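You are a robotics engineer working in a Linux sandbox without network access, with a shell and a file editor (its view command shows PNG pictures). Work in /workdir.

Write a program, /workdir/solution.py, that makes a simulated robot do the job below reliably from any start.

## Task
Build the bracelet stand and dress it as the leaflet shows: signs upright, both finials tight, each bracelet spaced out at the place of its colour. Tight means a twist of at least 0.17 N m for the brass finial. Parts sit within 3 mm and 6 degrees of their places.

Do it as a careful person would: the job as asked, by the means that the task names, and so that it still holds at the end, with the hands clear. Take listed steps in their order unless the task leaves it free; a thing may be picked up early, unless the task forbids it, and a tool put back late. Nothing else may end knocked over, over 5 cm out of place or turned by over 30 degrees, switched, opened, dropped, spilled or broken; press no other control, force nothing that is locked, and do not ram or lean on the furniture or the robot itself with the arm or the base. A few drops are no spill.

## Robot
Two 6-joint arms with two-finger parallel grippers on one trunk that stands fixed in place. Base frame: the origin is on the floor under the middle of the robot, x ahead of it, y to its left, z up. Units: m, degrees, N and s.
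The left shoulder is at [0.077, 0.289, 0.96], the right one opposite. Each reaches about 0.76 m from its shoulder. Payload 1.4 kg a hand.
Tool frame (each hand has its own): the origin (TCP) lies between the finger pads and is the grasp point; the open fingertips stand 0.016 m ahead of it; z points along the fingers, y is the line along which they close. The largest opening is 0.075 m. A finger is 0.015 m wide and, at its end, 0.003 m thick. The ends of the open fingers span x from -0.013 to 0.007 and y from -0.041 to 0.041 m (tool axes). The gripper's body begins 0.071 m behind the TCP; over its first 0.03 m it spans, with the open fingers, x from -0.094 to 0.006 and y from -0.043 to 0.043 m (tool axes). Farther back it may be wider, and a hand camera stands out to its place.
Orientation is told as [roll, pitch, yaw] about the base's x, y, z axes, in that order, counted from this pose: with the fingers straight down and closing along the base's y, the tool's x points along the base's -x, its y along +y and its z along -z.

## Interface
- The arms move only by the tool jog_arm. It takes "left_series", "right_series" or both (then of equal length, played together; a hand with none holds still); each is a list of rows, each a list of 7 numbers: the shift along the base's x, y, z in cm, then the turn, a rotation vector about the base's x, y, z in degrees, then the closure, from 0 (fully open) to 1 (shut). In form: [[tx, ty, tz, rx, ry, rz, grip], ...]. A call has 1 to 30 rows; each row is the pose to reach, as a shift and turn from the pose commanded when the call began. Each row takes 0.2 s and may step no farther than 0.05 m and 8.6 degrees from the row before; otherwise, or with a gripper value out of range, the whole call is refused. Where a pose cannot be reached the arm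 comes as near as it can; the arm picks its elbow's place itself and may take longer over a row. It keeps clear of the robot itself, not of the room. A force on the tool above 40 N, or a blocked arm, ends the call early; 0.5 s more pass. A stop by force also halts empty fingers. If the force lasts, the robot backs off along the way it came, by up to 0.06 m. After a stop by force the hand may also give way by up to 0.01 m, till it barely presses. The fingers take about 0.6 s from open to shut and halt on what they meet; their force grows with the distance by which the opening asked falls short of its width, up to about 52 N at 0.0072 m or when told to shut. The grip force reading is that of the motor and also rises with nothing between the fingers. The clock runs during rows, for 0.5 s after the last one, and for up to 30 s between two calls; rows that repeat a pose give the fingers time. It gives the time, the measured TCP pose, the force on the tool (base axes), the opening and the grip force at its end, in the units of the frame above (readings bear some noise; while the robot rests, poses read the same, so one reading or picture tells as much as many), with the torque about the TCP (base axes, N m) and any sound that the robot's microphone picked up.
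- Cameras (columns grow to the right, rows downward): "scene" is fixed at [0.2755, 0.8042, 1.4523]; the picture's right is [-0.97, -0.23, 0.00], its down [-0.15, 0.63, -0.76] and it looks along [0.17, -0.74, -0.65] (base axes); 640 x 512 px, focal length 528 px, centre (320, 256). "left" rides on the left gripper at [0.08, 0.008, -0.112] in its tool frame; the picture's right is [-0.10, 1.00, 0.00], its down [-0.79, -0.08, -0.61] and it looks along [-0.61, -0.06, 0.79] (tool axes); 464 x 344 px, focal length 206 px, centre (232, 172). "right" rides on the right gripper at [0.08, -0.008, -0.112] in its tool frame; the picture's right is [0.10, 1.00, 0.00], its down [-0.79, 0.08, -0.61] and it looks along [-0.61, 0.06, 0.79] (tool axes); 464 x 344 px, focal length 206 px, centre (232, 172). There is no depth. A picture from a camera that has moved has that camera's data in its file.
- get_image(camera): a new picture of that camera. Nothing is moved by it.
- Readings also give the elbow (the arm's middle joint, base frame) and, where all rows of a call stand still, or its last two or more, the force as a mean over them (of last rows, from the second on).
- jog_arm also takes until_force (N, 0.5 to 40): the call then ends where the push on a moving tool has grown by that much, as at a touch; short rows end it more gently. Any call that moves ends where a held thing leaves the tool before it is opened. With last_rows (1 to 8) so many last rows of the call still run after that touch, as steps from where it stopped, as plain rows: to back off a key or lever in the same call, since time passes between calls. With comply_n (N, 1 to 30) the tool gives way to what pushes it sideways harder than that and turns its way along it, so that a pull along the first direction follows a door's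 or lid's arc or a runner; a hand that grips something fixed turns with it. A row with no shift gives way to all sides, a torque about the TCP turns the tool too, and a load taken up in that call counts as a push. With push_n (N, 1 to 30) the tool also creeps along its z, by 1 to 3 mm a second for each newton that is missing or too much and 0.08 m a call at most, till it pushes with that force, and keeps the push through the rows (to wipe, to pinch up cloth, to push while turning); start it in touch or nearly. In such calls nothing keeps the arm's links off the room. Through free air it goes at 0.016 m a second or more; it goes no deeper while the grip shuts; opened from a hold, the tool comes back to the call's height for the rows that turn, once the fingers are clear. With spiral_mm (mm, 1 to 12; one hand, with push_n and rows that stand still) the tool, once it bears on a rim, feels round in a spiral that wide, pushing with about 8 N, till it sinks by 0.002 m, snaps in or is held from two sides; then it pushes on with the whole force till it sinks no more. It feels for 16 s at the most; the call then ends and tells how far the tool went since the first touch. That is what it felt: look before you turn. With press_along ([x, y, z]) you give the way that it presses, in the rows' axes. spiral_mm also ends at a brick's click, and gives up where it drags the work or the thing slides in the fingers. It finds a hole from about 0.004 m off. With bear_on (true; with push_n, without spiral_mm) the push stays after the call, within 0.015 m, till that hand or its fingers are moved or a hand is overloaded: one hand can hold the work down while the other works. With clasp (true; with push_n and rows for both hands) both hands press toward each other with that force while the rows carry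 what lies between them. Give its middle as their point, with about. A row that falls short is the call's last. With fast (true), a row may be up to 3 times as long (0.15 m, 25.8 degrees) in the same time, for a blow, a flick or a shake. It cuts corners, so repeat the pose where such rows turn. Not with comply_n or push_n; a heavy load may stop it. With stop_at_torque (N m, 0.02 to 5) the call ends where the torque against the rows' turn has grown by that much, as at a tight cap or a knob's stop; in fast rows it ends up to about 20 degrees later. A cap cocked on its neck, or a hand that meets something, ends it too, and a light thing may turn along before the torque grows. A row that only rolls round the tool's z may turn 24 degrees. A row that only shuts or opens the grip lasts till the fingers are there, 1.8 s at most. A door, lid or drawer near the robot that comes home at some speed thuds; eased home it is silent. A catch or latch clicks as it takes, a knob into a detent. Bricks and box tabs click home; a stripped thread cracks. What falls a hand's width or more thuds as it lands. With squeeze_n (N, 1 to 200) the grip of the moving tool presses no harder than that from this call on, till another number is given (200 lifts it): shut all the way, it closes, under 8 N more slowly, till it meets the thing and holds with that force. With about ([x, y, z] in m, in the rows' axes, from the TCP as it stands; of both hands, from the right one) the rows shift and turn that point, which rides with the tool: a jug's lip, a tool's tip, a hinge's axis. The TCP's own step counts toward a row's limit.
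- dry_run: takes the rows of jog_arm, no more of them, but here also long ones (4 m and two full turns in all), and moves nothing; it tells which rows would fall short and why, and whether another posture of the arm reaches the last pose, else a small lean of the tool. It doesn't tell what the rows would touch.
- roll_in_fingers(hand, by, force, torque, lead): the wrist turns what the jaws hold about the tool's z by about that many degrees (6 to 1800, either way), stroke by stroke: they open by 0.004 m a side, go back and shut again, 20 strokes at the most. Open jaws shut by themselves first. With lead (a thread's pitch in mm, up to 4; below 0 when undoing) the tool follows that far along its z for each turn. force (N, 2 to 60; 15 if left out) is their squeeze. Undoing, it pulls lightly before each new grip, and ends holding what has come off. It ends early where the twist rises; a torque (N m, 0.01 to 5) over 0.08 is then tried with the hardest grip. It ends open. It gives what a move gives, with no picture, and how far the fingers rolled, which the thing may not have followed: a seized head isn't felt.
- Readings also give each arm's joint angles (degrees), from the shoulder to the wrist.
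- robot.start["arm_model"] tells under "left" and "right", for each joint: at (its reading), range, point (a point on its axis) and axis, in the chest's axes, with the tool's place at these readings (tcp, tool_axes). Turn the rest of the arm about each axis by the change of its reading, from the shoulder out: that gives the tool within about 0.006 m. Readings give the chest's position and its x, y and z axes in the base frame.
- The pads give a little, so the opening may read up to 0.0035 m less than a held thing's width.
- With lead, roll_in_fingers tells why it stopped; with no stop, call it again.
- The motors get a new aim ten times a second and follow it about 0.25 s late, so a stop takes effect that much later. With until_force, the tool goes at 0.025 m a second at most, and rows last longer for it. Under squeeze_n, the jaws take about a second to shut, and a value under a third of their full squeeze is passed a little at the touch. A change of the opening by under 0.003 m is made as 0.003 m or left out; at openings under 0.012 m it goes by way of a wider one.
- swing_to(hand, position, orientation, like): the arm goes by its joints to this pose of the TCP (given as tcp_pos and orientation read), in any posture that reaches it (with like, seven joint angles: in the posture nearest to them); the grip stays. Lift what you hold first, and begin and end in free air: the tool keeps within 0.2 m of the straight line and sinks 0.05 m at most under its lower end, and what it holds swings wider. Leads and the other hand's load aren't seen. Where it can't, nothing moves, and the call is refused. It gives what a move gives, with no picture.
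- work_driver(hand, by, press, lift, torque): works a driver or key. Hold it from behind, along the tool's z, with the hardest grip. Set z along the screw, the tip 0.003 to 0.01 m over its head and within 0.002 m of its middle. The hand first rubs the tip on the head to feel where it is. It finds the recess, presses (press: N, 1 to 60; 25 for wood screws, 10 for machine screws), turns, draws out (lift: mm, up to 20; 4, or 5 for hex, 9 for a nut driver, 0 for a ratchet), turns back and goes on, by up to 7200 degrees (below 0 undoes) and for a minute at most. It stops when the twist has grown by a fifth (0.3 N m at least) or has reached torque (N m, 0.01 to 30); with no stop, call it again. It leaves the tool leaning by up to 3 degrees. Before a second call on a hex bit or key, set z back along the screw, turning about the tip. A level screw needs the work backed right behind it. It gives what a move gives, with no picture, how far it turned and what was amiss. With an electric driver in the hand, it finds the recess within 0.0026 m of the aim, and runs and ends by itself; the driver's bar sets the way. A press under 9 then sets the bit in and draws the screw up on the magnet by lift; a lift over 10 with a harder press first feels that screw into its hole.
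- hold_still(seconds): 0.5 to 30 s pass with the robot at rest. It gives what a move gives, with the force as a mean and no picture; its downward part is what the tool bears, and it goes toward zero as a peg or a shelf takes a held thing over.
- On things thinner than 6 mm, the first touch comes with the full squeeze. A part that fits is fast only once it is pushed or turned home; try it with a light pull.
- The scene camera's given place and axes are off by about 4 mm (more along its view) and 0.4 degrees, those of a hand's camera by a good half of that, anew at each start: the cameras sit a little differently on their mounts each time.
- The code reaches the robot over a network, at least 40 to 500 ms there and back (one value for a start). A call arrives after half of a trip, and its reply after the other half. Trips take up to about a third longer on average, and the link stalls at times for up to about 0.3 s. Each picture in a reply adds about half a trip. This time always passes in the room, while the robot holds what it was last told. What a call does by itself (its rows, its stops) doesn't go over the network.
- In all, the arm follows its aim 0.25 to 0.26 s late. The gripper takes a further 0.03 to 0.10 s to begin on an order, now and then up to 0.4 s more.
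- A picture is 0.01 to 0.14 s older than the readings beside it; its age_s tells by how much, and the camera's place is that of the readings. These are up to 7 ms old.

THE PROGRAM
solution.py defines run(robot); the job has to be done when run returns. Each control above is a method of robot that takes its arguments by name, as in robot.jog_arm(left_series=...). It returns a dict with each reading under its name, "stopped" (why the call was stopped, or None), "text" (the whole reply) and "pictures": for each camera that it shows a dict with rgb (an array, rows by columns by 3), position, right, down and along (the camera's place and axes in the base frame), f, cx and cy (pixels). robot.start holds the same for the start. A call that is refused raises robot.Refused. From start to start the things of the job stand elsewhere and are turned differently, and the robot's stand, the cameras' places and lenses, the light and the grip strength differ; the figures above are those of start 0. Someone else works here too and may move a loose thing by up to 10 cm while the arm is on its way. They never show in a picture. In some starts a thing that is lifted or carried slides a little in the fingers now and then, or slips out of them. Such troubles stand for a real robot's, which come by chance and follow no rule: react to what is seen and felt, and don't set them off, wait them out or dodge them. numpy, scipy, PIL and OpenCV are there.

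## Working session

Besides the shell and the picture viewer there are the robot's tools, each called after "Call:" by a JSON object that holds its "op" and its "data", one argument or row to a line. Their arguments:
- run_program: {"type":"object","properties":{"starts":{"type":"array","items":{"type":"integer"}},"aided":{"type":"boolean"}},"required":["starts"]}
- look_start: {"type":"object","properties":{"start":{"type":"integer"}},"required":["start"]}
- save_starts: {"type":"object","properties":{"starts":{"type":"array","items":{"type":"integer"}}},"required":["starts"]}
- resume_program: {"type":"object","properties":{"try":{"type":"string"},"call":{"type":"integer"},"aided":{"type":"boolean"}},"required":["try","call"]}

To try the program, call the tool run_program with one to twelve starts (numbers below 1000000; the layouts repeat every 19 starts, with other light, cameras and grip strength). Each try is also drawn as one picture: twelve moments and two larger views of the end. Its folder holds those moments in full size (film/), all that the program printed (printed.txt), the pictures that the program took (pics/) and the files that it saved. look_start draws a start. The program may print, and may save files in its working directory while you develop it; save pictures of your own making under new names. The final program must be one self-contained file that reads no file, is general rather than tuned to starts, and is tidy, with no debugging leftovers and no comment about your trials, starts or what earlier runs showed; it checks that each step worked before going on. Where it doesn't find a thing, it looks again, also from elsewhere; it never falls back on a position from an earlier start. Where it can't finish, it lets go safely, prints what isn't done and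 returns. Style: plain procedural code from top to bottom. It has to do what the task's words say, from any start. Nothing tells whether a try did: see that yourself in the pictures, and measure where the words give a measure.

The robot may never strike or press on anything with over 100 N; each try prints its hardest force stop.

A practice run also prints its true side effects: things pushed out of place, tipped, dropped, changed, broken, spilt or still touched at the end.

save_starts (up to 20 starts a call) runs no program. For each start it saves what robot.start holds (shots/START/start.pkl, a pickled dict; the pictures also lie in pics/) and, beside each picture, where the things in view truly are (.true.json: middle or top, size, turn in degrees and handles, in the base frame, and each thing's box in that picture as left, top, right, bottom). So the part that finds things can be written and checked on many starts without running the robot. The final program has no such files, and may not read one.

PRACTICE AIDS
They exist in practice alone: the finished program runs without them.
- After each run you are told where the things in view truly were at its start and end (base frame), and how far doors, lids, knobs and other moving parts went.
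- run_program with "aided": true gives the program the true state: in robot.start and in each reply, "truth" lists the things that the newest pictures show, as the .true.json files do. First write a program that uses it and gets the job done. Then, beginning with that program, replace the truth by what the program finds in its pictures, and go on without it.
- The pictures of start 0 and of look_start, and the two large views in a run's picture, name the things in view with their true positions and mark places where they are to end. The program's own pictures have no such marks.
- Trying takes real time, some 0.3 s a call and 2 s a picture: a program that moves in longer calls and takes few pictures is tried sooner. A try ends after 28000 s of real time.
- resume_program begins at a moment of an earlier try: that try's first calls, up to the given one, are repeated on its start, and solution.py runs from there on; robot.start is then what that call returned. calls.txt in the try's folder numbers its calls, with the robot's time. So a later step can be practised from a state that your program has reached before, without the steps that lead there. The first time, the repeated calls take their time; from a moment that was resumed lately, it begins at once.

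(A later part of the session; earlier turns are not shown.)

```bash
cd /workdir/dev; cat src/p3_vision.py src/p4_calib.py
```

```text
# ---------------------------------------------------------------- pictures

def colour_tables():
    """For each colour bin: how much likelier each material is than the background, and which dye it shows."""
    bins = np.stack(np.meshgrid(*[low + (np.arange(n) + 0.5) * step for low, step, n in COLOUR_BINS], indexing="ij"), -1)
    bins, model = bins.reshape(-1, 1, 3), np.array(list(MATERIALS.values()))
    spread = np.sqrt(model[:, 3:] ** 2 + (np.array([0.015, 0.02, 0]) * (0.7 - np.minimum(bins[..., 2:], 0))) ** 2)
    likely = np.exp(-0.5 * (((bins - model[:, :3]) / spread) ** 2).sum(-1)) / spread.prod(-1) + 1
    verdicts = np.clip(np.log(2 * likely / (likely.mean(1) + likely[:, 0])[:, None]) / 1.5, -1, 1)
    walnut, oak, paper, laced = [verdicts[:, MATERIAL[name]] for name in ("walnut", "oak", "paper", "laced")]
    tints, rays = bins[:, 0, :2] - LACE, np.array(list(HUES.values())) - LACE
    dyes = (unit(tints) @ unit(rays).T > 0.95) & ((np.linalg.norm(tints, axis=1) > 0.3) & (np.maximum(walnut, oak) < 0.3))[:, None]
    laced[:] = np.max([2 * dyes.any(1) - 1, laced, 0.5 * paper], 0)
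    return verdicts.astype(np.float32), dyes


LACE = (0.12, -0.17)
HUES = {"teal": (-1.0, 0.08), "blue": (-0.4, 0.6), "purple": (0.43, 0.55), "red": (0.85, -0.02),
        "orange": (0.75, -0.52), "yellow": (0.22, -1.1), "green": (-0.6, -0.6)}
COLOUR_BINS = [(-1.0, 0.025, 104), (-1.5, 0.03, 84), (-3.0, 0.25, 14)]
COLOUR_TABLE, DYE_TABLE = colour_tables()


def project(picture, X):
    return X[..., :2] / np.maximum(X[..., 2:], 1e-3) * picture["f"] + picture["centre"]


def in_sight(picture, X, pixels):
    """Whether points fall on a part of the picture that the gripper leaves free, and their places in it."""
    rows, columns = picture["free"].shape
    u = np.clip(pixels[..., 0] + 0.5, 0, columns - 1).astype(np.int32)
    v = np.clip(pixels[..., 1] + 0.5, 0, rows - 1).astype(np.int32)
    place = v * columns + u
    return picture["free"].ravel()[place] & (X[..., 2] > 0.02), place


def gripper_pieces(width):
    """Corners of convex pieces (tool frame) that cover the fingers and the gripper's body."""
    tip = np.array([[5, 0, 15], [-10, 0, 15], [5, 3, 15], [5, 8, -12], [-26, 0, -8], [5, 0, -30]]) / 1000
    root = np.array([[5, 8, -12], [5, 24, -50], [5, 0, -60], [5, 14, -70], [-26, 0, -8], [-48, 0, -29], [-92, 0, -48]]) / 1000
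    body = np.array([[x, y, z] for x, z in ((7, -64), (7, -95), (-94, -50), (-94, -95)) for y in (-44, 44)]) / 1000
    return [(piece + [0, width / 2, 0]) * [1, side, 1] for piece in (tip, root) for side in (-1, 1)] + [body]


def develop(shot, hand, mount, width, way):
    """A picture made ready for fitting: colour bins, edge directions and the part that the gripper leaves free."""
    seen_from = pose(Rotation.from_matrix(np.array([shot["right"], shot["down"], shot["along"]]).T).as_matrix(), shot["position"])
    smooth = cv2.GaussianBlur(shot["rgb"].astype(np.float32), (0, 0), 0.6)
    picture = {"hand": hand, "q": inverse(hand, seen_from @ inv(CAMERA_MOUNT[hand])), "way": way, "width": width,
               "smooth": np.round(smooth).astype(np.uint8), "f": shot["f"], "centre": np.array([shot["cx"], shot["cy"]]) - 0.5}
    free = np.zeros(smooth.shape[:2], np.uint8)
    free[3:-3, 3:-3] = 1
    for piece in gripper_pieces(width):
        outline = cv2.convexHull(np.round(project(picture, put(inv(mount), piece))).astype(np.int32))
        cv2.fillPoly(free, [outline], 0)
        cv2.polylines(free, [outline], True, 0, 5)
    picture["free"] = free > 0
    shade = np.log(smooth + 12)
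    du, dv = cv2.Sobel(shade, cv2.CV_32F, 1, 0) / 8, cv2.Sobel(shade, cv2.CV_32F, 0, 1) / 8
    uu, vv, uv = [cv2.GaussianBlur(product.sum(-1), (0, 0), 1.3) for product in (du * du, dv * dv, du * dv)]
    picture["grain"] = np.float16(np.stack([uu - vv, 2 * uv], -1) / (uu + vv + 0.004)[..., None]).reshape(-1, 2)
    return picture


def tints_of(picture, places=slice(None)):
    """Log red/green, log blue/green and log brightness of pixels."""
    shade = np.log(picture["smooth"].reshape(-1, 3)[places] + np.float32(12))
    return shade @ np.float32([[1, 0, 1 / 3], [-1, -1, 1 / 3], [0, 1, 1 / 3]])


def table_pixels(picture, eye):
    """Tints of the pixels that look at the stretch of table in front of the robot."""
    x, y = np.meshgrid(np.arange(0.3, 0.72, 0.01), np.arange(-0.5, 0.6, 0.01))
    X = put(inv(eye), np.stack([x.ravel(), y.ravel(), np.full(x.size, TABLE_Z)], -1))
    seen, place = in_sight(picture, X, project(picture, X))
    return tints_of(picture, place[seen])


def balance(picture, eye, cast):
    """Refer the colours to those of the table top, and bin them."""
    tints = table_pixels(picture, eye)
    tints = tints[np.abs(tints[:, :2] - cast[:2]).max(1) < 0.06]
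    level = np.percentile(tints[:, 2], 75) if len(tints) > 150 else cast[2]
    tints = (tints_of(picture) - np.float32([cast[0], cast[1], level])).T
    index = [np.clip((tint - low) / step, 0, n - 1).astype(int) for tint, (low, step, n) in zip(tints, COLOUR_BINS)]
    picture["bins"] = np.ravel_multi_index(index, [n for _, _, n in COLOUR_BINS]).astype(np.int32)


# ---------------------------------------------------------------- fitting shapes to pictures

def first_hit(eye, ways, frames, halves):
    """How far along each way from the eye it meets each box, in lengths of that way."""
    back = inv(frames)
    start, ways = put(back, [eye]), ways @ np.swapaxes(back[:, :3, :3], 1, 2) + 1e-12
    a, b = (-halves[:, None] - start) / ways, (halves[:, None] - start) / ways
    enter, leave = np.minimum(a, b).max(-1), np.maximum(a, b).min(-1)
    return np.where((enter < leave) & (enter > 0), enter, np.inf)


def view_of(picture, eye, covers=()):
    """A picture with its camera's pose, and the depth at which known things (kind, pose) cover it."""
    view = {"picture": picture, "eye": eye, "depth": np.full(picture["free"].size, 9, np.float16)}
    for kind, T in covers:
        cover(view, kind, T)
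    return view


def cover(view, kind, T):
    picture = view["picture"]
    depth = view["depth"].reshape(picture["free"].shape)
    for frame, half in zip(inv(view["eye"]) @ T @ SHAPES[kind]["frames"], SHAPES[kind]["cores"] + 0.001):
        corners = put(frame, CORNERS * half)
        pixels = np.clip(project(picture, corners), 0, depth.shape[::-1])
        (u0, v0), (u1, v1) = pixels.min(0).astype(int), np.ceil(pixels.max(0)).astype(int)
        if corners[:, 2].max() > 0 and u1 > u0 and v1 > v0:
            flat = (np.stack(np.meshgrid(np.arange(u0, u1, 2), np.arange(v0, v1, 2)), -1) + 0.5 - picture["centre"]) / picture["f"]
            hits = first_hit(np.zeros(3), np.insert(flat.reshape(-1, 2), 2, 1, 1), frame[None], half[None]).reshape(flat.shape[:2])
            depth[v0:v1, u0:u1] = np.minimum(depth[v0:v1, u0:u1], hits.repeat(2, 0).repeat(2, 1)[:v1 - v0, :u1 - u0])


def edges_in_view(view, T, edges):
    """Pixels and normals of edge samples at poses T in the camera, and which are outlines or creases in sight."""
    picture = view["picture"]
    X, turn = put(T, edges[:, :3]), np.swapaxes(T[..., :3, :3], -1, -2)
    eye = inv(T)[..., None, :3, 3]
    sight = unit(edges[:, :3] - eye)
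    a, b = (sight * edges[:, 6:9]).sum(-1), (sight * edges[:, 9:12]).sum(-1)
    pixels, along = project(picture, X), edges[:, 3:6] @ turn
    normal = unit((along[..., :2] * X[..., 2:] - X[..., :2] * along[..., 2:])[..., ::-1] * [1, -1])
    seen, place = in_sight(picture, X, pixels)
    seen &= view["depth"][place] > X[..., 2] - 0.004
    outline = seen & np.where(edges[:, 12] > 0, a * b < 0, (np.minimum(a, b) < -0.1) & ((a * b < 0) | (a == b)))
    crease = seen & ~outline & (edges[:, 12] == 0) & (np.maximum(a, b) < 0)
    return pixels, normal, place, outline, crease


def likeness(kind, poses, views, samples=120):
    """How well a shape at each pose fits the colours and edges of the views (-1 to 1), and how much of it is seen."""
    skin, edges = SHAPES[kind]["skin"][:samples], SHAPES[kind]["edges"][:2 * samples]
    sums = np.zeros((4, len(poses)))
    for view in views:
        picture, cameras = view["picture"], inv(view["eye"]) @ poses
        ahead = np.nonzero(cameras[:, 2, 3] > 0.3 * np.linalg.norm(cameras[:, :3, 3], axis=1))[0]
        for some in np.array_split(ahead, len(ahead) // 1000 + 1):
            T = cameras[some]
            X = put(T, skin[:, :3])
            seen, place = in_sight(picture, X, project(picture, X))
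            facing = -(unit(X) * (skin[:, 3:6] @ np.swapaxes(T[:, :3, :3], 1, 2))).sum(-1)
            near = 1 / np.maximum(np.linalg.norm(T[:, :3, 3], axis=1), 0.3) ** 2
            weight = seen * np.maximum(facing, 0) * (view["depth"][place] > X[..., 2] - 0.004)
            sums[0, some] += near * (weight * COLOUR_TABLE[picture["bins"][place], skin[:, 6].astype(int)]).sum(1)
            sums[1, some] += near * weight.sum(1)
            _, normal, place, outline, _ = edges_in_view(view, T, edges)
            grain = picture["grain"][place]
            agree = grain[..., 0] * (normal[..., 0] ** 2 - normal[..., 1] ** 2) + grain[..., 1] * 2 * normal.prod(-1)
            sums[2, some] += near * (outline * agree).sum(1)
            sums[3, some] += near * outline.sum(1)
    doubt = 0.25 * len(skin)
    return sums[0] / (sums[1] + doubt), sums[2] / (sums[3] + doubt)


def trace(view, kind, T, reach):
    """Look across each visible edge sample for the nearest clear edge in the picture."""
    picture, form = view["picture"], SHAPES[kind]
    edges = form["edges"]
    pixels, normal, _, outline, crease = edges_in_view(view, inv(view["eye"]) @ T, edges)
    seen = np.nonzero(outline | crease & (reach < 4))[0]
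    eye = (inv(T) @ view["eye"])[:3, 3]
    seen = seen[(first_hit(eye, edges[seen, :3] - eye, form["frames"], form["cores"]) > 0.995).all(0)]
    if not len(seen):
        return None
    pixels, normal, steps = pixels[seen], normal[seen], np.arange(-reach - 1, reach + 1.01, 0.5)
    profile = np.float32(0)
    for aside in (-1.2, 0, 1.2):
        where = (pixels[:, None] + normal[:, None] * steps[:, None] + aside * normal[:, None, ::-1] * [1, -1]).astype(np.float32)
        profile = profile + cv2.remap(picture["smooth"], where[..., 0], where[..., 1], cv2.INTER_LINEAR, borderMode=cv2.BORDER_REPLICATE) / 3
    slope = np.linalg.norm(profile[:, 2:] - profile[:, :-2], axis=-1)
    before, peak, after, steps = slope[:, :-2], slope[:, 1:-1], slope[:, 2:], steps[2:-2]
    strength = peak / (profile[:, 2:-2].mean(-1) + 25) * ((peak >= before) & (peak >= after))
    best = (np.sqrt(strength) * np.exp(-0.5 * (steps / (0.8 * reach)) ** 2)).argmax(1)
    a, b, c, strength = [array[np.arange(len(best)), best] for array in (before, peak, after, strength)]
    offset = steps[best] + 0.5 * np.clip(0.5 * (a - c) / (a - 2 * b + c - 1e-6), -0.5, 0.5)
    return {"points": edges[seen, :3], "pixels": pixels + normal * offset[:, None], "normal": normal, "which": seen,
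            "weight": np.clip((strength - 0.04) / 0.2, 0, 1) * np.where(outline[seen], 1, 0.4), "outline": outline[seen]}


def refine(kind, start, views, spread, reach=4, axes=None, guess=None):
    """Fit a shape's pose to the edges in the views. The pose may leave the start by the spread (3 mm, 3 degrees)
    in the given axes. Gives the pose, the share of outline found, its number of samples and the fit's information."""
    axes = pose(p=start[:3, 3]) if axes is None else axes
    stiffness = np.diag((np.array(spread, float) * np.repeat([0.001, np.pi / 180], 3)) ** -2.0)
    T, reaches = start if guess is None else guess, [reach * 0.62 ** k for k in range(8) if reach * 0.62 ** k > 2.2] + [2, 2]
    for reach in reaches:
        traces = [(view, trace(view, kind, T, reach)) for view in views]
        traces = [(view, found) for view, found in traces if found]
        if not traces:
            return start, 0.0, 0, np.zeros((6, 6))
        scale = max(0.35 * reach - 0.1, 0.6)
        for _ in range(3):
            information, pull, misses = np.zeros((6, 6)), np.zeros(6), []
            for view, found in traces:
                camera = inv(view["eye"]) @ axes
                local = put(inv(axes) @ T, found["points"])
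                X, normal = put(camera, local), found["normal"]
                miss = ((found["pixels"] - project(view["picture"], X)) * normal).sum(1)
                slope = np.c_[normal, -(normal * X[:, :2]).sum(1) / X[:, 2]] * view["picture"]["f"] / X[:, 2:] @ camera[:3, :3]
                J = np.c_[slope, np.cross(local, slope)]
                weight = found["weight"] / (1 + (miss / scale) ** 2) ** 2 / (2 * scale) ** 2
                information += J.T @ (J * weight[:, None])
                pull += J.T @ (weight * miss)
                misses.append(((np.abs(miss) < 1) & (found["weight"] > 0.1))[found["outline"]])
            off = inv(axes) @ T @ inv(start) @ axes
            step = np.linalg.solve(information + stiffness, pull - stiffness @ np.r_[off[:3, 3], np.radians(turn_of(off))])
            T = axes @ pose(rot(np.degrees(step[3:])), step[:3]) @ inv(axes) @ T
    hits = np.concatenate(misses)
    return T, hits.sum() / (len(hits) + 3), len(hits), information


# ---------------------------------------------------------------- finding things on the table

CELL = 0.004
SHARES_ROOM = [{"bracelet", "tray"}, {"short post", "tall post", "holder"}, {"cream sign", "black sign", "red sign", "rack"}]
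TABLE = np.array([[0.1, -0.8], [1.0, 0.8]])


def on_table(points, margin):
    return ((points[..., :2] >= TABLE[0] + margin) & (points[..., :2] <= TABLE[1] - margin)).all(-1)


def chart(views, low, high):
    """A grid over part of the table, for which the views' verdicts on each material are gathered height by height."""
    return {"views": views, "low": np.array(low), "size": np.ceil((np.array(high) - low) / CELL).astype(int), "layers": {}}


def layer(grid, level):
    if level not in grid["layers"]:
        x, y = np.meshgrid(*[grid["low"][k] + CELL * np.arange(grid["size"][k]) for k in (0, 1)], indexing="ij")
        points = np.stack([x.ravel(), y.ravel(), np.full(x.size, TABLE_Z + 2 * CELL * level)], -1)
        total, weights = np.zeros((x.size, len(MATERIALS)), np.float32), np.full(x.size, 1, np.float32)
        for view in grid["views"]:
            X = put(inv(view["eye"]), points)
            seen, place = in_sight(view["picture"], X, project(view["picture"], X))
            seen = np.nonzero(seen & (view["depth"][place] > X[:, 2] - 0.01))[0]
            weight = (np.maximum((X[seen] ** 2).sum(1), 0.09) ** -1.5).astype(np.float32) / 3
            total[seen] += weight[:, None] * COLOUR_TABLE[view["picture"]["bins"][place[seen]]]
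            weights[seen] += weight
        grid["layers"][level] = (total / weights[:, None]).T.reshape(-1, *x.shape).copy()
    return grid["layers"][level]


def yaws_for(kind, rest):
    period = RESTS[kind][rest][1]
    return spaced(period / 2, np.clip(0.35 / SHAPES[kind]["radius"], 5, 15))


def hunches(kind, rest, grid, count):
< truncated lines 259-266 >
... material in zip(put(T, shown[:, :3]) / CELL, shown[:, 6].astype(int)):
            score += np.roll(layer(grid, round(z / 2))[material], (-round(x), -round(y)), (0, 1)) / len(shown)
        best_yaw[score > best], best = yaw, np.maximum(best, score)
    cells = np.argwhere((best >= cv2.dilate(best, np.ones((3, 3)))) & (best > -0.3))
    cells = cells[np.argsort(-best[tuple(cells.T)])]
    cells = cells[on_table(grid["low"] + CELL * cells, 0.0)][:count]
    places = np.c_[grid["low"] + CELL * cells, np.full(len(cells), TABLE_Z)]
    return pose(rot(best_yaw[tuple(cells.T)][:, None] * AXES[2]), places) @ resting


def scatter(T, spread, count, axes=None):
    """Poses strewn about a pose by the spread (3 mm, 3 degrees) in the given axes; the first is the pose itself."""
    steps = np.random.default_rng(1).normal(size=(count, 6)) * spread * (np.arange(count) > 0)[:, None]
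    axes = pose(p=T[:3, 3]) if axes is None else axes
    return axes @ nudge(steps) @ inv(axes) @ T


def best_views(views, T, count=5):
    """The views that show a place from nearest and with least in the way."""
    merits = []
    for view in views:
        X = put(inv(view["eye"]), T[:3, 3] + CORNERS * 0.02)
        seen, place = in_sight(view["picture"], X, project(view["picture"], X))
        merits.append((seen & (view["depth"][place] > X[:, 2] - 0.03)).mean() / np.linalg.norm(X[0]) ** 2)
    return [views[k] for k in np.argsort(merits)[::-1][:count] if merits[k] > 0]


def settle_on(kind, T, views, spread):
    """Search about a pose, then fit the edges. Gives the pose and its merit."""
    for part in (1, 0.4):
        poses = scatter(T, part * np.array(spread), 120)
        T = poses[np.argmax(sum(likeness(kind, poses, views, 60)))]
    T, found, _, _ = refine(kind, T, views, np.maximum(spread, 0.3), 3)
    colour, edge = likeness(kind, T[None], views, 200)
    return T, float(found + colour[0] + 2 * edge[0]) / 4


def closeness(kind, T, views):
    """How closely clear edges and the right colours lie where a thing at this pose would show them (up to 1)."""
    marks = [np.zeros(3)]
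    for view in views:
        if found := trace(view, kind, T, 2):
            miss = ((found["pixels"] - project(view["picture"], put(inv(view["eye"]) @ T, found["points"]))) * found["normal"]).sum(1)
            marks.append((np.sqrt(found["weight"]) * np.exp(-(miss / 0.7) ** 2))[found["outline"]])
    return float(0.75 * np.concatenate(marks).mean() + 0.25 * likeness(kind, T[None], views, 200)[0][0])


def track(kind, start, views, spread, axes=None):
    """Fit a thing that is seen from near by: where it should be, unless a pose about there fits clearly better."""
    poses = scatter(start, spread, 400, axes)
    guesses = [start, start, *poses[np.argsort(-sum(likeness(kind, poses, views, 60)))[:3]]]
    fits = [refine(kind, start, views, spread, reach, axes, guess)[0] for guess, reach in zip(guesses, (3, 8, 5, 5, 5))]
    merits = np.array([closeness(kind, T, views) for T in fits])
    best = np.argmax(merits + [0.08, 0, 0, 0, 0])
    return fits[best], merits[best]


def is_vacant(kind, poses, without=()):
    """Whether a thing could be at each pose, given those that are known."""
    mates = [other for group in SHARES_ROOM if kind in group for other in group - {kind}]
    skip = [name for name, thing in THINGS.items() if thing["kind"] in mates or thing["state"] in ("held", "guessed") or name in without]
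    centres = np.array([thing["pose"][:3, 3] for name, thing in THINGS.items() if name not in skip])
    apart = np.linalg.norm(poses[..., None, :3, 3] - centres, axis=-1).min(-1)
    return (thing_room(kind, poses, ["table", *skip]) > -0.005) & (apart > min(0.02, SHAPES[kind]["radius"]) * (1 + 4 * (kind == "tray")))


def try_poses(kind, rest, poses, scores, views, tries):
    """Fit the most promising of these poses. Gives (merit, rest, pose) for each."""
    radius, found, taken = SHAPES[kind]["radius"], [], []
    slack, turn = max(4, 40 * radius), np.clip(0.25 / radius, 2.5, 10)
    spread = [slack, slack, 2 if rest == "upright" and kind != "tray" else 0, 0, 0, turn]
    poses = poses[np.argsort(-scores)[:200]]
    for T in poses[is_vacant(kind, poses)]:
        if len(taken) < tries and all(gap(T, other)[0] > 0.0045 * slack for other in taken):
            taken.append(T)
            T, merit = settle_on(kind, T, best_views(views, T), spread)
            found.append((merit, rest, T))
    return found


def set_down(thing):
    """Put a thing at the height at which it rests; a bracelet stands higher in a tray than on the table."""
    T, height = thing["pose"], RESTS[thing["kind"]][thing["rest"]][0][2, 3]
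    if (thing["kind"], thing["rest"]) == ("bracelet", "upright"):
        trays = [put(inv(tray["pose"]), [T[:3, 3]])[0, :2] for tray in THINGS.values() if tray["kind"] == "tray"]
        height = 0.038 if any((np.abs(place) < [0.1, 0.03]).all() for place in trays) else 0.0325
    thing["pose"] = moved(T, (TABLE_Z + height - T[2, 3]) * AXES[2])


def find(kind, views, rests, tries=6):
    """Likely poses of a kind of thing anywhere on the table."""
    grid, found = chart(views, TABLE[0] - 0.05, TABLE[1]), []
    for rest in rests:
        poses = hunches(kind, rest, grid, 200)
        found += try_poses(kind, rest, poses, sum(likeness(kind, poses, views, 60)), views, tries)
    return found


def search(kind, views, rests, centre, reach):
    """The same near one place, by trying every pose there."""
    steps, found = spaced(reach, max(0.005, 0.06 * SHAPES[kind]["radius"])), []
    places = np.array([[centre[0] + x, centre[1] + y, TABLE_Z] for x in steps for y in steps if np.hypot(x, y) <= reach])
    near = best_views(views, pose(p=centre), 4)
    for rest in rests:
        poses = np.vstack([moved(spin(z=yaw) @ RESTS[kind][rest][0], places) for yaw in yaws_for(kind, rest)])
        found += try_poses(kind, rest, poses, sum(likeness(kind, poses, near, 30)), views, 3)
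    return found


def hues_of(T, views):
    """For a bracelet, the share of its outside that shows each colour; white is the lack of any."""
    skin, dyes = SHAPES["bracelet"]["skin"], [np.zeros((20, len(HUES)))]
    skin = skin[skin[:, 6] == MATERIAL["laced"]]
    for view in best_views(views, T, 8):
        camera = inv(view["eye"]) @ T
        X = put(camera, skin[:, :3])
        seen, place = in_sight(view["picture"], X, project(view["picture"], X))
        seen &= (view["depth"][place] > X[:, 2] - 0.006) & ((unit(X) * (skin[:, 3:6] @ camera[:3, :3].T)).sum(1) < -0.2)
        dyes.append(DYE_TABLE[view["picture"]["bins"][place[seen]]])
    shares = np.sqrt(np.vstack(dyes).mean(0))
    return dict(zip([*HUES, "white"], [*shares, 0.45 - shares.max()]))


def find_table(grid):
    """Note the stretch that the table top covers."""
    bare = cv2.morphologyEx((layer(grid, 0)[MATERIAL["table"]] > 0.15).astype(np.uint8), cv2.MORPH_OPEN, np.ones((3, 3)))
    x, y = [grid["low"][k] + CELL * np.arange(grid["size"][k]) for k in (0, 1)]
    near = x[np.argmax(bare[:, np.abs(y) < 0.55].mean(1) > 0.12)]
    across = y[bare[(x > near) & (x < near + 0.4)].mean(0) > 0.3]
    TABLE[:] = [[near, across.min(initial=-0.5)], [near + 0.65, across.max(initial=0.5)]]


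def odd_spots(views):
    """Places on the table where something lies that isn't known, the oddest first."""
    grid = chart(views, TABLE[0] + 0.008, TABLE[1] - 0.02)
    odd = cv2.GaussianBlur(np.maximum(0.2 - layer(grid, 0)[MATERIAL["table"]], 0), (0, 0), 4)
    cells, spots = np.argwhere(odd > -1)[np.argsort(-odd.ravel())[:np.count_nonzero(odd > 0.1)]], []
    places = np.c_[grid["low"] + CELL * cells, np.full(len(cells), TABLE_Z + 0.02)]
    places = places[room_round(places[:, None], 0.0, ["table", "unknown"]) > 0.01] if len(cells) else places
    while len(places):
        spots.append(places[0])
        places = places[np.linalg.norm(places - places[0], axis=1) > 0.05]
    return spots


# ---------------------------------------------------------------- where the hands truly are

# An arm's errors (degrees and mm), row by row: joint zeros, its mount's shift and turn, its camera's shift and turn,
# and the joints' backlash, flex and play. Each has a usual value and a spread.
ERROR_MEAN = np.array([[0, 0.37, 0.29, -0.3, 0, 0], [0, 0, 0, 0, -0.97, 0], [0, 0, 0, 0, 0, 0],
                       [-0.12, -0.02, 0, -0.01, -0.05, -0.05], [0, -0.04, -0.05, -0.18, 0, 0], [0, 0, 0, -0.14, -0.19, 0]])
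ERROR_SPREAD = np.array([[0.6, 0.6, 0.6, 2.5, 2, 3], [8, 5, 2.5, 0.3, 0.35, 0], [0.4, 0.4, 0.4, 0.3, 0.3, 0.3],
                         [0.07] * 6, [0, 0.03, 0.03, 0.2, 0.2, 0], [0, 0, 0, 0.15, 0.15, 0]])
ARMS = {hand: {"errors": ERROR_MEAN, "mount": CAMERA_MOUNT[hand]} for hand in SIDE}


def joint_error(hand, q, way, errors):
    zeros, _, _, backlash, flex, play = errors
    torque = weight_torque(hand, q)
    return zeros + backlash * way + flex * torque + play * np.tanh(10 * torque)


def mount_error(hand, errors):
    return pose(p=shoulder(hand)) @ nudge(errors[1]) @ pose(p=-shoulder(hand))


def true_tool(hand, q, way=0.0, errors=None):
    """The pose of the tool at these joint readings, after the joints last moved this way."""
    errors = ARMS[hand]["errors"] if errors is None else errors
    return mount_error(hand, errors) @ forward(hand, q + joint_error(hand, q, way, errors))


def joints_for(hand, T, way=0.0):
    """The joint readings at which the tool truly has this pose; NaN where there are none."""
    errors = ARMS[hand]["errors"]
    q = inverse(hand, inv(mount_error(hand, errors)) @ T)
    return q - joint_error(hand, q - errors[0], way, errors)


def camera_on(hand, errors=None):
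    errors = ARMS[hand]["errors"] if errors is None else errors
    return nudge(errors[2]) @ ARMS[hand]["mount"]


def eye_of(picture, errors=None):
    return true_tool(picture["hand"], picture["q"], picture["way"], errors) @ camera_on(picture["hand"], errors)


def fit_mount(hand, pictures):
    """Find the camera's place on the gripper from pictures of the open fingers."""
    views = [view_of({**picture, "free": np.ones_like(picture["free"])}, CAMERA_MOUNT[hand]) for picture in pictures]
    fingers = refine("fingers", np.eye(4), views, [2.5, 2.5, 2.5, 0.02, 0.02, 0.02], 10)[0]
    ARMS[hand]["mount"] = inv(fingers) @ CAMERA_MOUNT[hand]


def fit_cast(hand, pictures):
    """Find the colour that this camera gives to the table top."""
    tints = np.vstack([table_pixels(picture, eye_of(picture)) for picture in pictures])
    ARMS[hand]["cast"] = np.median(tints[tints[:, 2] > np.percentile(tints[:, 2], 45)], 0)
    for picture in pictures:
        balance(picture, eye_of(picture), ARMS[hand]["cast"])


def rough_errors(hand, pictures):
    """Search for the joint zeros at which all pictures show the base in one place. Gives that pose, or None."""
    ARMS[hand]["errors"] = ERROR_MEAN
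    fit_cast(hand, pictures)
    views = [view_of(picture, eye_of(picture)) for picture in pictures]
    poses = hunches("slab", "upright", chart(views, (0.1, -0.5), (0.85, 0.55)), 20)
    if not len(poses):
        return None
    start = poses[np.argmax(sum(likeness("slab", poses, views)))]
    random, mean, spread = np.random.default_rng(2), np.zeros(12), np.eye(12)
    for _ in range(9):
        z = random.multivariate_normal(mean, spread, 250)
        errors = np.repeat(ERROR_MEAN[:, None], len(z), 1)
        errors[0] += z[:, :6] * ERROR_SPREAD[0]
        errors[1, :, :3] += z[:, 6:9] * ERROR_SPREAD[1, :3]
        poses = start @ nudge(np.c_[25 * z[:, 9:11], np.zeros((len(z), 3)), 5 * z[:, 11]])
        score = sum(sum(likeness("slab", view["eye"] @ inv(eye_of(view["picture"], errors)) @ poses, [view], 80)) for view in views)
        best = np.argsort(0.03 * (z[:, :9] ** 2).sum(1) - score)[:30]
        mean, spread = z[best].mean(0), 0.75 * np.cov(z[best].T) + 0.25 * spread
    ARMS[hand]["errors"] = errors[:, best].mean(1)
    return poses[best[0]]


def sighting(picture, kind, T, reach):
    """The base's pose in the camera by one picture alone, or None if that isn't clear."""
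    view = view_of(picture, eye_of(picture))
    T, share, count, information = refine(kind, T, [view], [10, 10, 10, 3, 3, 3], reach, view["eye"])
    if share < 0.8 or count < 60:
        return None
    noise = np.diag(np.repeat([0.0003, np.radians(0.06)], 3) ** 2) * (1 if kind == "base" else 25)
    weight = np.linalg.cholesky(np.linalg.inv(np.linalg.inv(information + np.eye(6)) + noise)).T
    return picture["q"], picture["way"], inv(view["eye"]) @ T, weight


def fit_errors(sightings, base):
    """Fit the arms' errors and the base's pose to the sightings of each hand. Gives the pose and each one's misfit."""
    stacks = {hand: [np.array(part) for part in zip(*found)] for hand, found in sightings.items()}
    errors_in = lambda z: zip(stacks, ERROR_MEAN + ERROR_SPREAD * z[3:].reshape(-1, 6, 6))
    base_in = lambda z: base @ nudge(np.array([z[0], z[1], 0, 0, 0, z[2]]))

    def misfits(z):
        rows = []
        for hand, errors in errors_in(z):
            q, way, seen, weight = stacks[hand]
            off = seen @ inv(base_in(z)) @ true_tool(hand, q, way, errors) @ camera_on(hand, errors)
            rows.append(np.einsum("nij,nj->ni", weight, np.c_[off[:, :3, 3], np.radians(turn_of(off))]))
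        return np.vstack(rows)

    def eased(z):
        rows = misfits(z)
        return np.r_[(rows / (1 + (rows ** 2).sum(1, keepdims=True) / 25) ** 0.35).ravel(), z[3:]]

    start = [(ARMS[hand]["errors"] - ERROR_MEAN).ravel() / np.maximum(ERROR_SPREAD.ravel(), 1e-6) for hand in stacks]
    z = least_squares(eased, np.concatenate([np.zeros(3)] + start), ftol=1e-3, max_nfev=30).x
    for hand, errors in errors_in(z):
        ARMS[hand]["errors"] = errors
    return base_in(z), np.linalg.norm(misfits(z), axis=1)


def calibrate(pictures, base, rounds=(("base", 5), ("base", 3))):
    """Improve the errors of the arms that took these pictures. Gives the base's pose, or None if they don't agree on one."""
    for kind, reach in rounds:
        found = {}
        for picture in pictures:
            found.setdefault(picture["hand"], []).extend(filter(None, [sighting(picture, kind, base, reach)]))
        if min(map(len, found.values())) < 4:
            return None
        base, misfits = fit_errors(found, pose(rot([0, 0, yaw_of(base)]), np.r_[base[:2, 3], TABLE_Z + 0.028]))
    return base if np.median(misfits) < 5 else None


def first_calibration(hand, pictures):
    """The same for an arm of which nothing is known yet."""
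    base = rough_errors(hand, pictures)
    if base is None or (base := calibrate(pictures, base, (("slab", 8), ("slab", 5)))) is None:
        return None
    views = best_views([view_of(picture, eye_of(picture)) for picture in pictures], base, 8)
    fits = [settle_on("base", base @ spin(z=yaw), views, [2, 2, 0, 0, 0, 1]) for yaw in (0, 90, 180, 270)]
    return calibrate(pictures, max(fits, key=lambda fit: fit[1])[0])
```

```bash
cd /workdir/dev; cat src/p5_room.py src/p6_move.py
```

```text
# ---------------------------------------------------------------- room to move

THINGS = {"trunk": {"kind": "trunk", "pose": np.eye(4), "state": "fixed"}}
# A finger row by row: tool z, the x where it begins, and its thickness (mm).
FINGER = [(16, -9, 3), (8, -14, 4.5), (0, -19, 6), (-10, -26, 8), (-20, -37, 11), (-30, -49, 15), (-40, -69, 19), (-48, -92, 22)]
FINGER_POINTS = np.array([[x, y, z, 0] for z, low, thick in FINGER for x in np.linspace(low, 6, 3 - low // 40) for y in (0, thick)]) / 1000
BODY_BALLS = np.array([[x, y, -86, 15] for x in (-79, -56, -32, -9) for y in (-28, 0, 28)]
                      + [[x, y, z, 0] for x in (-94, 6) for y in (-43, -21, 0, 21, 43) for z in (-71, -101)]
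                      + [[-44, 0, z, 34] for z in (-115, -140, -166)] + [[x, 0, -122, 10] for x in (10, 30, 50)]) / 1000


def arm_balls(hand, q, width):
    """Centres (..., n, 3) and radii of balls that cover an arm from the elbow to the fingertips,
    and the centres of the hand's balls as the robot itself reckons them."""
    elbow, knuckle, wrist, tool = chain(hand, q + ARMS[hand]["errors"][0])
    finger = FINGER_POINTS + [0, width / 2, 0, 0]
    own = np.vstack([finger, finger * [1, -1, 1, 1], BODY_BALLS, [0.085, 0.008 * SIDE[hand], -0.119, 0.02]])
    forearm = np.stack([elbow + part * (knuckle - elbow) for part in (0, 0.25, 0.5, 0.75, 1)], -2)
    centres = np.concatenate([put(true_tool(hand, q), own[:, :3]), put(wrist, [[-0.045, 0, 0], [0, 0, -0.037]]), forearm], -2)
    return centres, np.r_[own[:, 3], 0.04, 0.04, 0.06, 0.06, 0.055, 0.05, 0.05], put(forward(hand, q), own[:, :3])


def room_round(points, radii, skip=(), close=()):
    """The least distance from each set of points (..., n, 3) to the table and the things, up to 0.04 m.
    The things named as close are meant to be come near, so their distance counts for more."""
    flat, radii = points.reshape(-1, 3), np.broadcast_to(radii, points.shape[:-1]).ravel()
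    room = np.full(len(flat), 0.04)
    if "table" not in skip:
        room = np.minimum(room, (flat[:, 2] - radii - TABLE_Z) * (8 if "table" in close else 1))
    for name, thing in THINGS.items():
        if name not in skip and thing["state"] != "held":
            frames, halves, middles = SHAPES[thing["kind"]]["solids"]
            near = np.linalg.norm(flat - thing["pose"][:3, 3], axis=1) - radii < SHAPES[thing["kind"]]["radius"] + 0.04
            if near.any():
                apart = distance_to((thing["pose"] @ frames, halves, middles), flat[near]) - radii[near]
                room[near] = np.minimum(room[near], apart * (8 if name in close else 1))
    return room.reshape(points.shape[:-1]).min(-1, initial=0.04)


def arm_room(hand, q, width, skip=(), close=()):
    """The same for an arm, which also has to keep off both shoulders and the robot's guard round its trunk."""
    centres, radii, reckoned = arm_balls(hand, q, width)
    guard = distance_to(SHAPES["guard"]["solids"], reckoned.reshape(-1, 3)).reshape(reckoned.shape[:-1]) - radii[:-7] - 0.008
    other = np.linalg.norm(centres - shoulder(OTHER[hand]), axis=-1) - radii - 0.11
    own = np.linalg.norm(centres[..., :-5, :] - shoulder(hand), axis=-1) - radii[:-5] - 0.075
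    return np.min([room_round(centres, radii, skip, close), other.min(-1), own.min(-1), guard.min(-1)], 0)


def thing_room(kind, poses, skip=(), close=()):
    """The same for a thing at these poses."""
    form = SHAPES[kind]
    return room_round(put(poses, np.vstack([form["edges"][:90, :3], form["skin"][:40, :3]])), 0.0, skip, close)


def load_room(hand, q):
    """The room round an arm as it now grips, with what it holds."""
    arm = ARMS[hand]
    room = arm_room(hand, q, max(arm["width"], FULL_OPEN * (1 - arm["grip"])))
    return np.minimum(room, thing_room(THINGS[arm["held"]]["kind"], true_tool(hand, q) @ arm["hold"])) if arm["held"] else room


def strain(q):
    """How awkward a posture is; infinite if it is out of range."""
    margin = np.minimum(q - JOINT_RANGE[:, 0], JOINT_RANGE[:, 1] - q) - [0, 0, 20, 0, 10, 0]
    cost = (np.maximum(1 - margin / 20, 0) ** 2).sum(-1) + (((q - [0, 30, 80, 40, 90, 0]) / [150, 150, 150, 200, 120, 250]) ** 2).sum(-1)
    return np.where((margin > 2.5).all(-1), cost, np.inf)


def is_free(hand, a, b, ends, wanted):
    """Whether the straight way between two postures has the wanted room, of which less is asked near the route's ends."""
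    q = np.linspace(a, b, int(np.abs(b - a).max() / 1.5) + 2)
    asked = np.min([room - 0.003 + 0.002 * np.maximum(np.abs(q - end).max(1) - 3, 0) for end, room in ends], 0)
    return all((load_room(hand, q[k::4]) > np.minimum(asked[k::4], wanted)).all() for k in range(min(4, len(q))))


def route(hand, start, goal, wanted):
    """Postures by which the arm gets from one posture to another with the wanted room; None if there are none."""
    ends = [(q, load_room(hand, q)) for q in (start, goal)]
    if is_free(hand, start, goal, ends, wanted):
        return [goal]
    random = np.random.default_rng(3)
    parts = np.clip(random.uniform(-0.4, 1.4, (600, 1)), 0, 1)
    tools = true_tool(hand, start + parts * (goal - start))
    steps = (random.normal(size=(600, 6)) * [50, 50, 60, 12, 12, 15] + [-20, 0, 80, 0, 0, 0]) * random.uniform(0.1, 1.6, (600, 1))
    exits = [moved(T, length * way) for T in true_tool(hand, np.array([start, goal])) for way in (AXES[2], -T[:3, 2]) for length in (0.03, 0.07, 0.12)]
    nodes = joints_for(hand, np.vstack([exits, pose(rot(steps[:, 3:]) @ tools[:, :3, :3], tools[:, :3, 3] + steps[:, :3] / 1000)]))
    nodes = nodes[np.isfinite(strain(nodes))]
    nodes = np.vstack([start, goal, nodes[load_room(hand, nodes) > wanted + 0.003][:150]])
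    lengths = np.linalg.norm((nodes[:, None] - nodes) * [1, 1, 1, 0.6, 0.6, 0.3], axis=-1) + 8
    tried = set()
    for _ in range(400):
        before = dijkstra(lengths, indices=1, directed=False, return_predecessors=True)[1]
        if before[0] < 0:
            break
        way = [0]
        while way[-1] != 1:
            way.append(before[way[-1]])
        for i, j in zip(way, way[1:]):
            if (i, j) not in tried and not is_free(hand, nodes[i], nodes[j], ends, wanted):
                lengths[i, j] = lengths[j, i] = np.inf
                break
            tried.add((i, j))
        else:
            return list(nodes[way[1:]])
    return None


# ---------------------------------------------------------------- moving the arms

STIFFNESS = np.array([80, 80, 80, 10, 10, 10.0])
TOOL_FLIP = np.diag([-1.0, 1, -1])


def note(reply):
    """Keep both arms' readings, and the way in which each joint last moved."""
    for hand, arm in ARMS.items():
        R = Rotation.from_euler("xyz", reply[hand + "_orientation"], degrees=True).as_matrix() @ TOOL_FLIP
        q = inverse(hand, pose(R, reply[hand + "_tcp_pos"]))
        step = q - arm.get("q", q)
        arm["way"] = np.where(np.abs(step) > 0.15, np.sign(step), arm.get("way", 0.0))
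        arm["q"], arm["width"], arm["twist"] = q, reply[hand + "_width"], reply[hand + "_torque"][2]


def tool_of(hand):
    return true_tool(hand, ARMS[hand]["q"], ARMS[hand]["way"])


def swing(robot, hand, q):
    """Send the arm to a posture near by, which also makes its aim known again."""
    T, now = forward(hand, q), ARMS[hand]["q"]
    angles = Rotation.from_matrix(T[:3, :3] @ TOOL_FLIP).as_euler("xyz", degrees=True)
    note(robot.swing_to(hand=hand, position=T[:3, 3].tolist(), orientation=angles.tolist(), like=np.insert(now, 2, 0).tolist()))
    ARMS[hand]["aim"] = np.array(q)


def play(robot, hand, aims, **options):
    """Give the motors these aims one after another, with rows in between where a step is too long."""
    arm, rows = ARMS[hand], []
    aims = np.clip(aims, JOINT_RANGE[:, 0] + 0.3, JOINT_RANGE[:, 1] - 0.3)
    for a, b in zip(np.vstack([arm["aim"], aims]), aims):
        length, angle = gap(forward(hand, a), forward(hand, b))
        rows += list(np.linspace(a, b, int(max(length / 0.04, angle / 7, np.abs(b - a).max() / 8)) + 2)[1:])
    for part in np.array_split(rows, (len(rows) + 29) // 30):
        start, tools = forward(hand, arm["aim"]), forward(hand, part)
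        series = np.c_[100 * (tools[:, :3, 3] - start[:3, 3]), turn_of(tools @ inv(start)), np.full(len(part), arm["grip"])]
        reply = robot.jog_arm(**{hand + "_series": series.tolist()}, **options)
        note(reply)
        arm["aim"] = part[-1]
        if trouble := reply["stopped"] or [reply[key] for key in reply if "out of reach" in key]:
            swing(robot, hand, arm["q"])
            raise RuntimeError(f"the {hand} arm was stopped: {trouble}")
    return reply


def lead(hand, q, way):
    """How far beyond a posture the aim has to lie for joints that move this way to get there against friction."""
    torque = weight_torque(hand, q)
    band = [0.51, 0.56, 0.95, 0.66, 0.8, 0.82] + np.abs(torque) * [0, 0.1, 0, 0.39, 0, 0]
    return way * band + [0, 0.17, -0.12, 0.12, 0, 0] + torque * [0, 0.06, 0, 0.27, 1.8, 0]


def bearing(hand, q, wrench, point):
    """How far beyond a posture the aim has to lie for the arm to bear with this force and torque on a point in the room."""
    force, lever = wrench[:3], point - true_tool(hand, q)[:3, 3]
    return np.degrees(jacobian(hand, q).T @ np.r_[force, wrench[3:] + np.cross(lever, force)] / STIFFNESS)


def follow(robot, hand, postures, extra=0.0):
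    """Lead the joints through these postures, one a row, and let them rest at the last."""
    path, way, ways = np.vstack([ARMS[hand]["q"], postures]), np.zeros(6), []
    for k in range(1, len(path)):
        ahead = path[min(k + 1, len(path) - 1)] - path[k - 1]
        way = np.where(np.abs(ahead) > 0.06, np.sign(ahead), way)
        ways.append(way)
    aims = path[1:] + lead(hand, path[1:], np.array(ways)) + extra
    return play(robot, hand, np.vstack([aims, aims[-1], aims[-1], aims[-1] - lead(hand, path[-1], way) + lead(hand, path[-1], 0)]))


def eased(length, angle, pace):
    """Fractions of a way, one a row, that start and end gently."""
    t = np.linspace(0, 1, int(max(length / pace, angle / (180 * pace))) + 4)[1:]
    return 6 * t ** 2 - 8 * t ** 3 + 3 * t ** 4


def glide(robot, hand, goal, pace=0.012):
    """Move the tool in a straight line to a pose."""
    start = tool_of(hand)
    way = np.sign(joints_for(hand, goal) - ARMS[hand]["q"])
    postures = joints_for(hand, blend(start, goal, eased(*gap(start, goal), pace)), way)
    if not np.isfinite(postures).all():
        raise RuntimeError(f"out of the {hand} arm's reach")
    follow(robot, hand, postures)


def travel(robot, hand, goal):
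    """Move the arm to a posture by a free way; the narrower the way, the slower."""
    start = ARMS[hand]["q"]
    for wanted in (0.025, 0.012, 0.005):
        if corners := route(hand, start, goal, wanted):
            legs = [a + eased(np.abs(b - a).max() / 180, 0, 0.007 + 0.6 * wanted)[:, None] * (b - a) for a, b in zip([start] + corners, corners)]
            return follow(robot, hand, np.vstack(legs))
    raise RuntimeError(f"no free way for the {hand} arm")


def grip(robot, hand, opening, squeeze=200):
    """Set the fingers to an opening; at 0 they close on what is between them."""
    ARMS[hand]["grip"] = float(np.clip(1 - opening / FULL_OPEN, 0, 1))
    play(robot, hand, [ARMS[hand]["aim"]] * 3, squeeze_n=squeeze)


def snap(robot, hand):
    """Take a picture with a hand's camera."""
    arm = ARMS[hand]
    picture = develop(robot.get_image(camera=hand)["pictures"][hand], hand, arm["mount"], arm["width"], arm["way"])
    if "cast" in arm:
        balance(picture, eye_of(picture), arm["cast"])
    return picture
```

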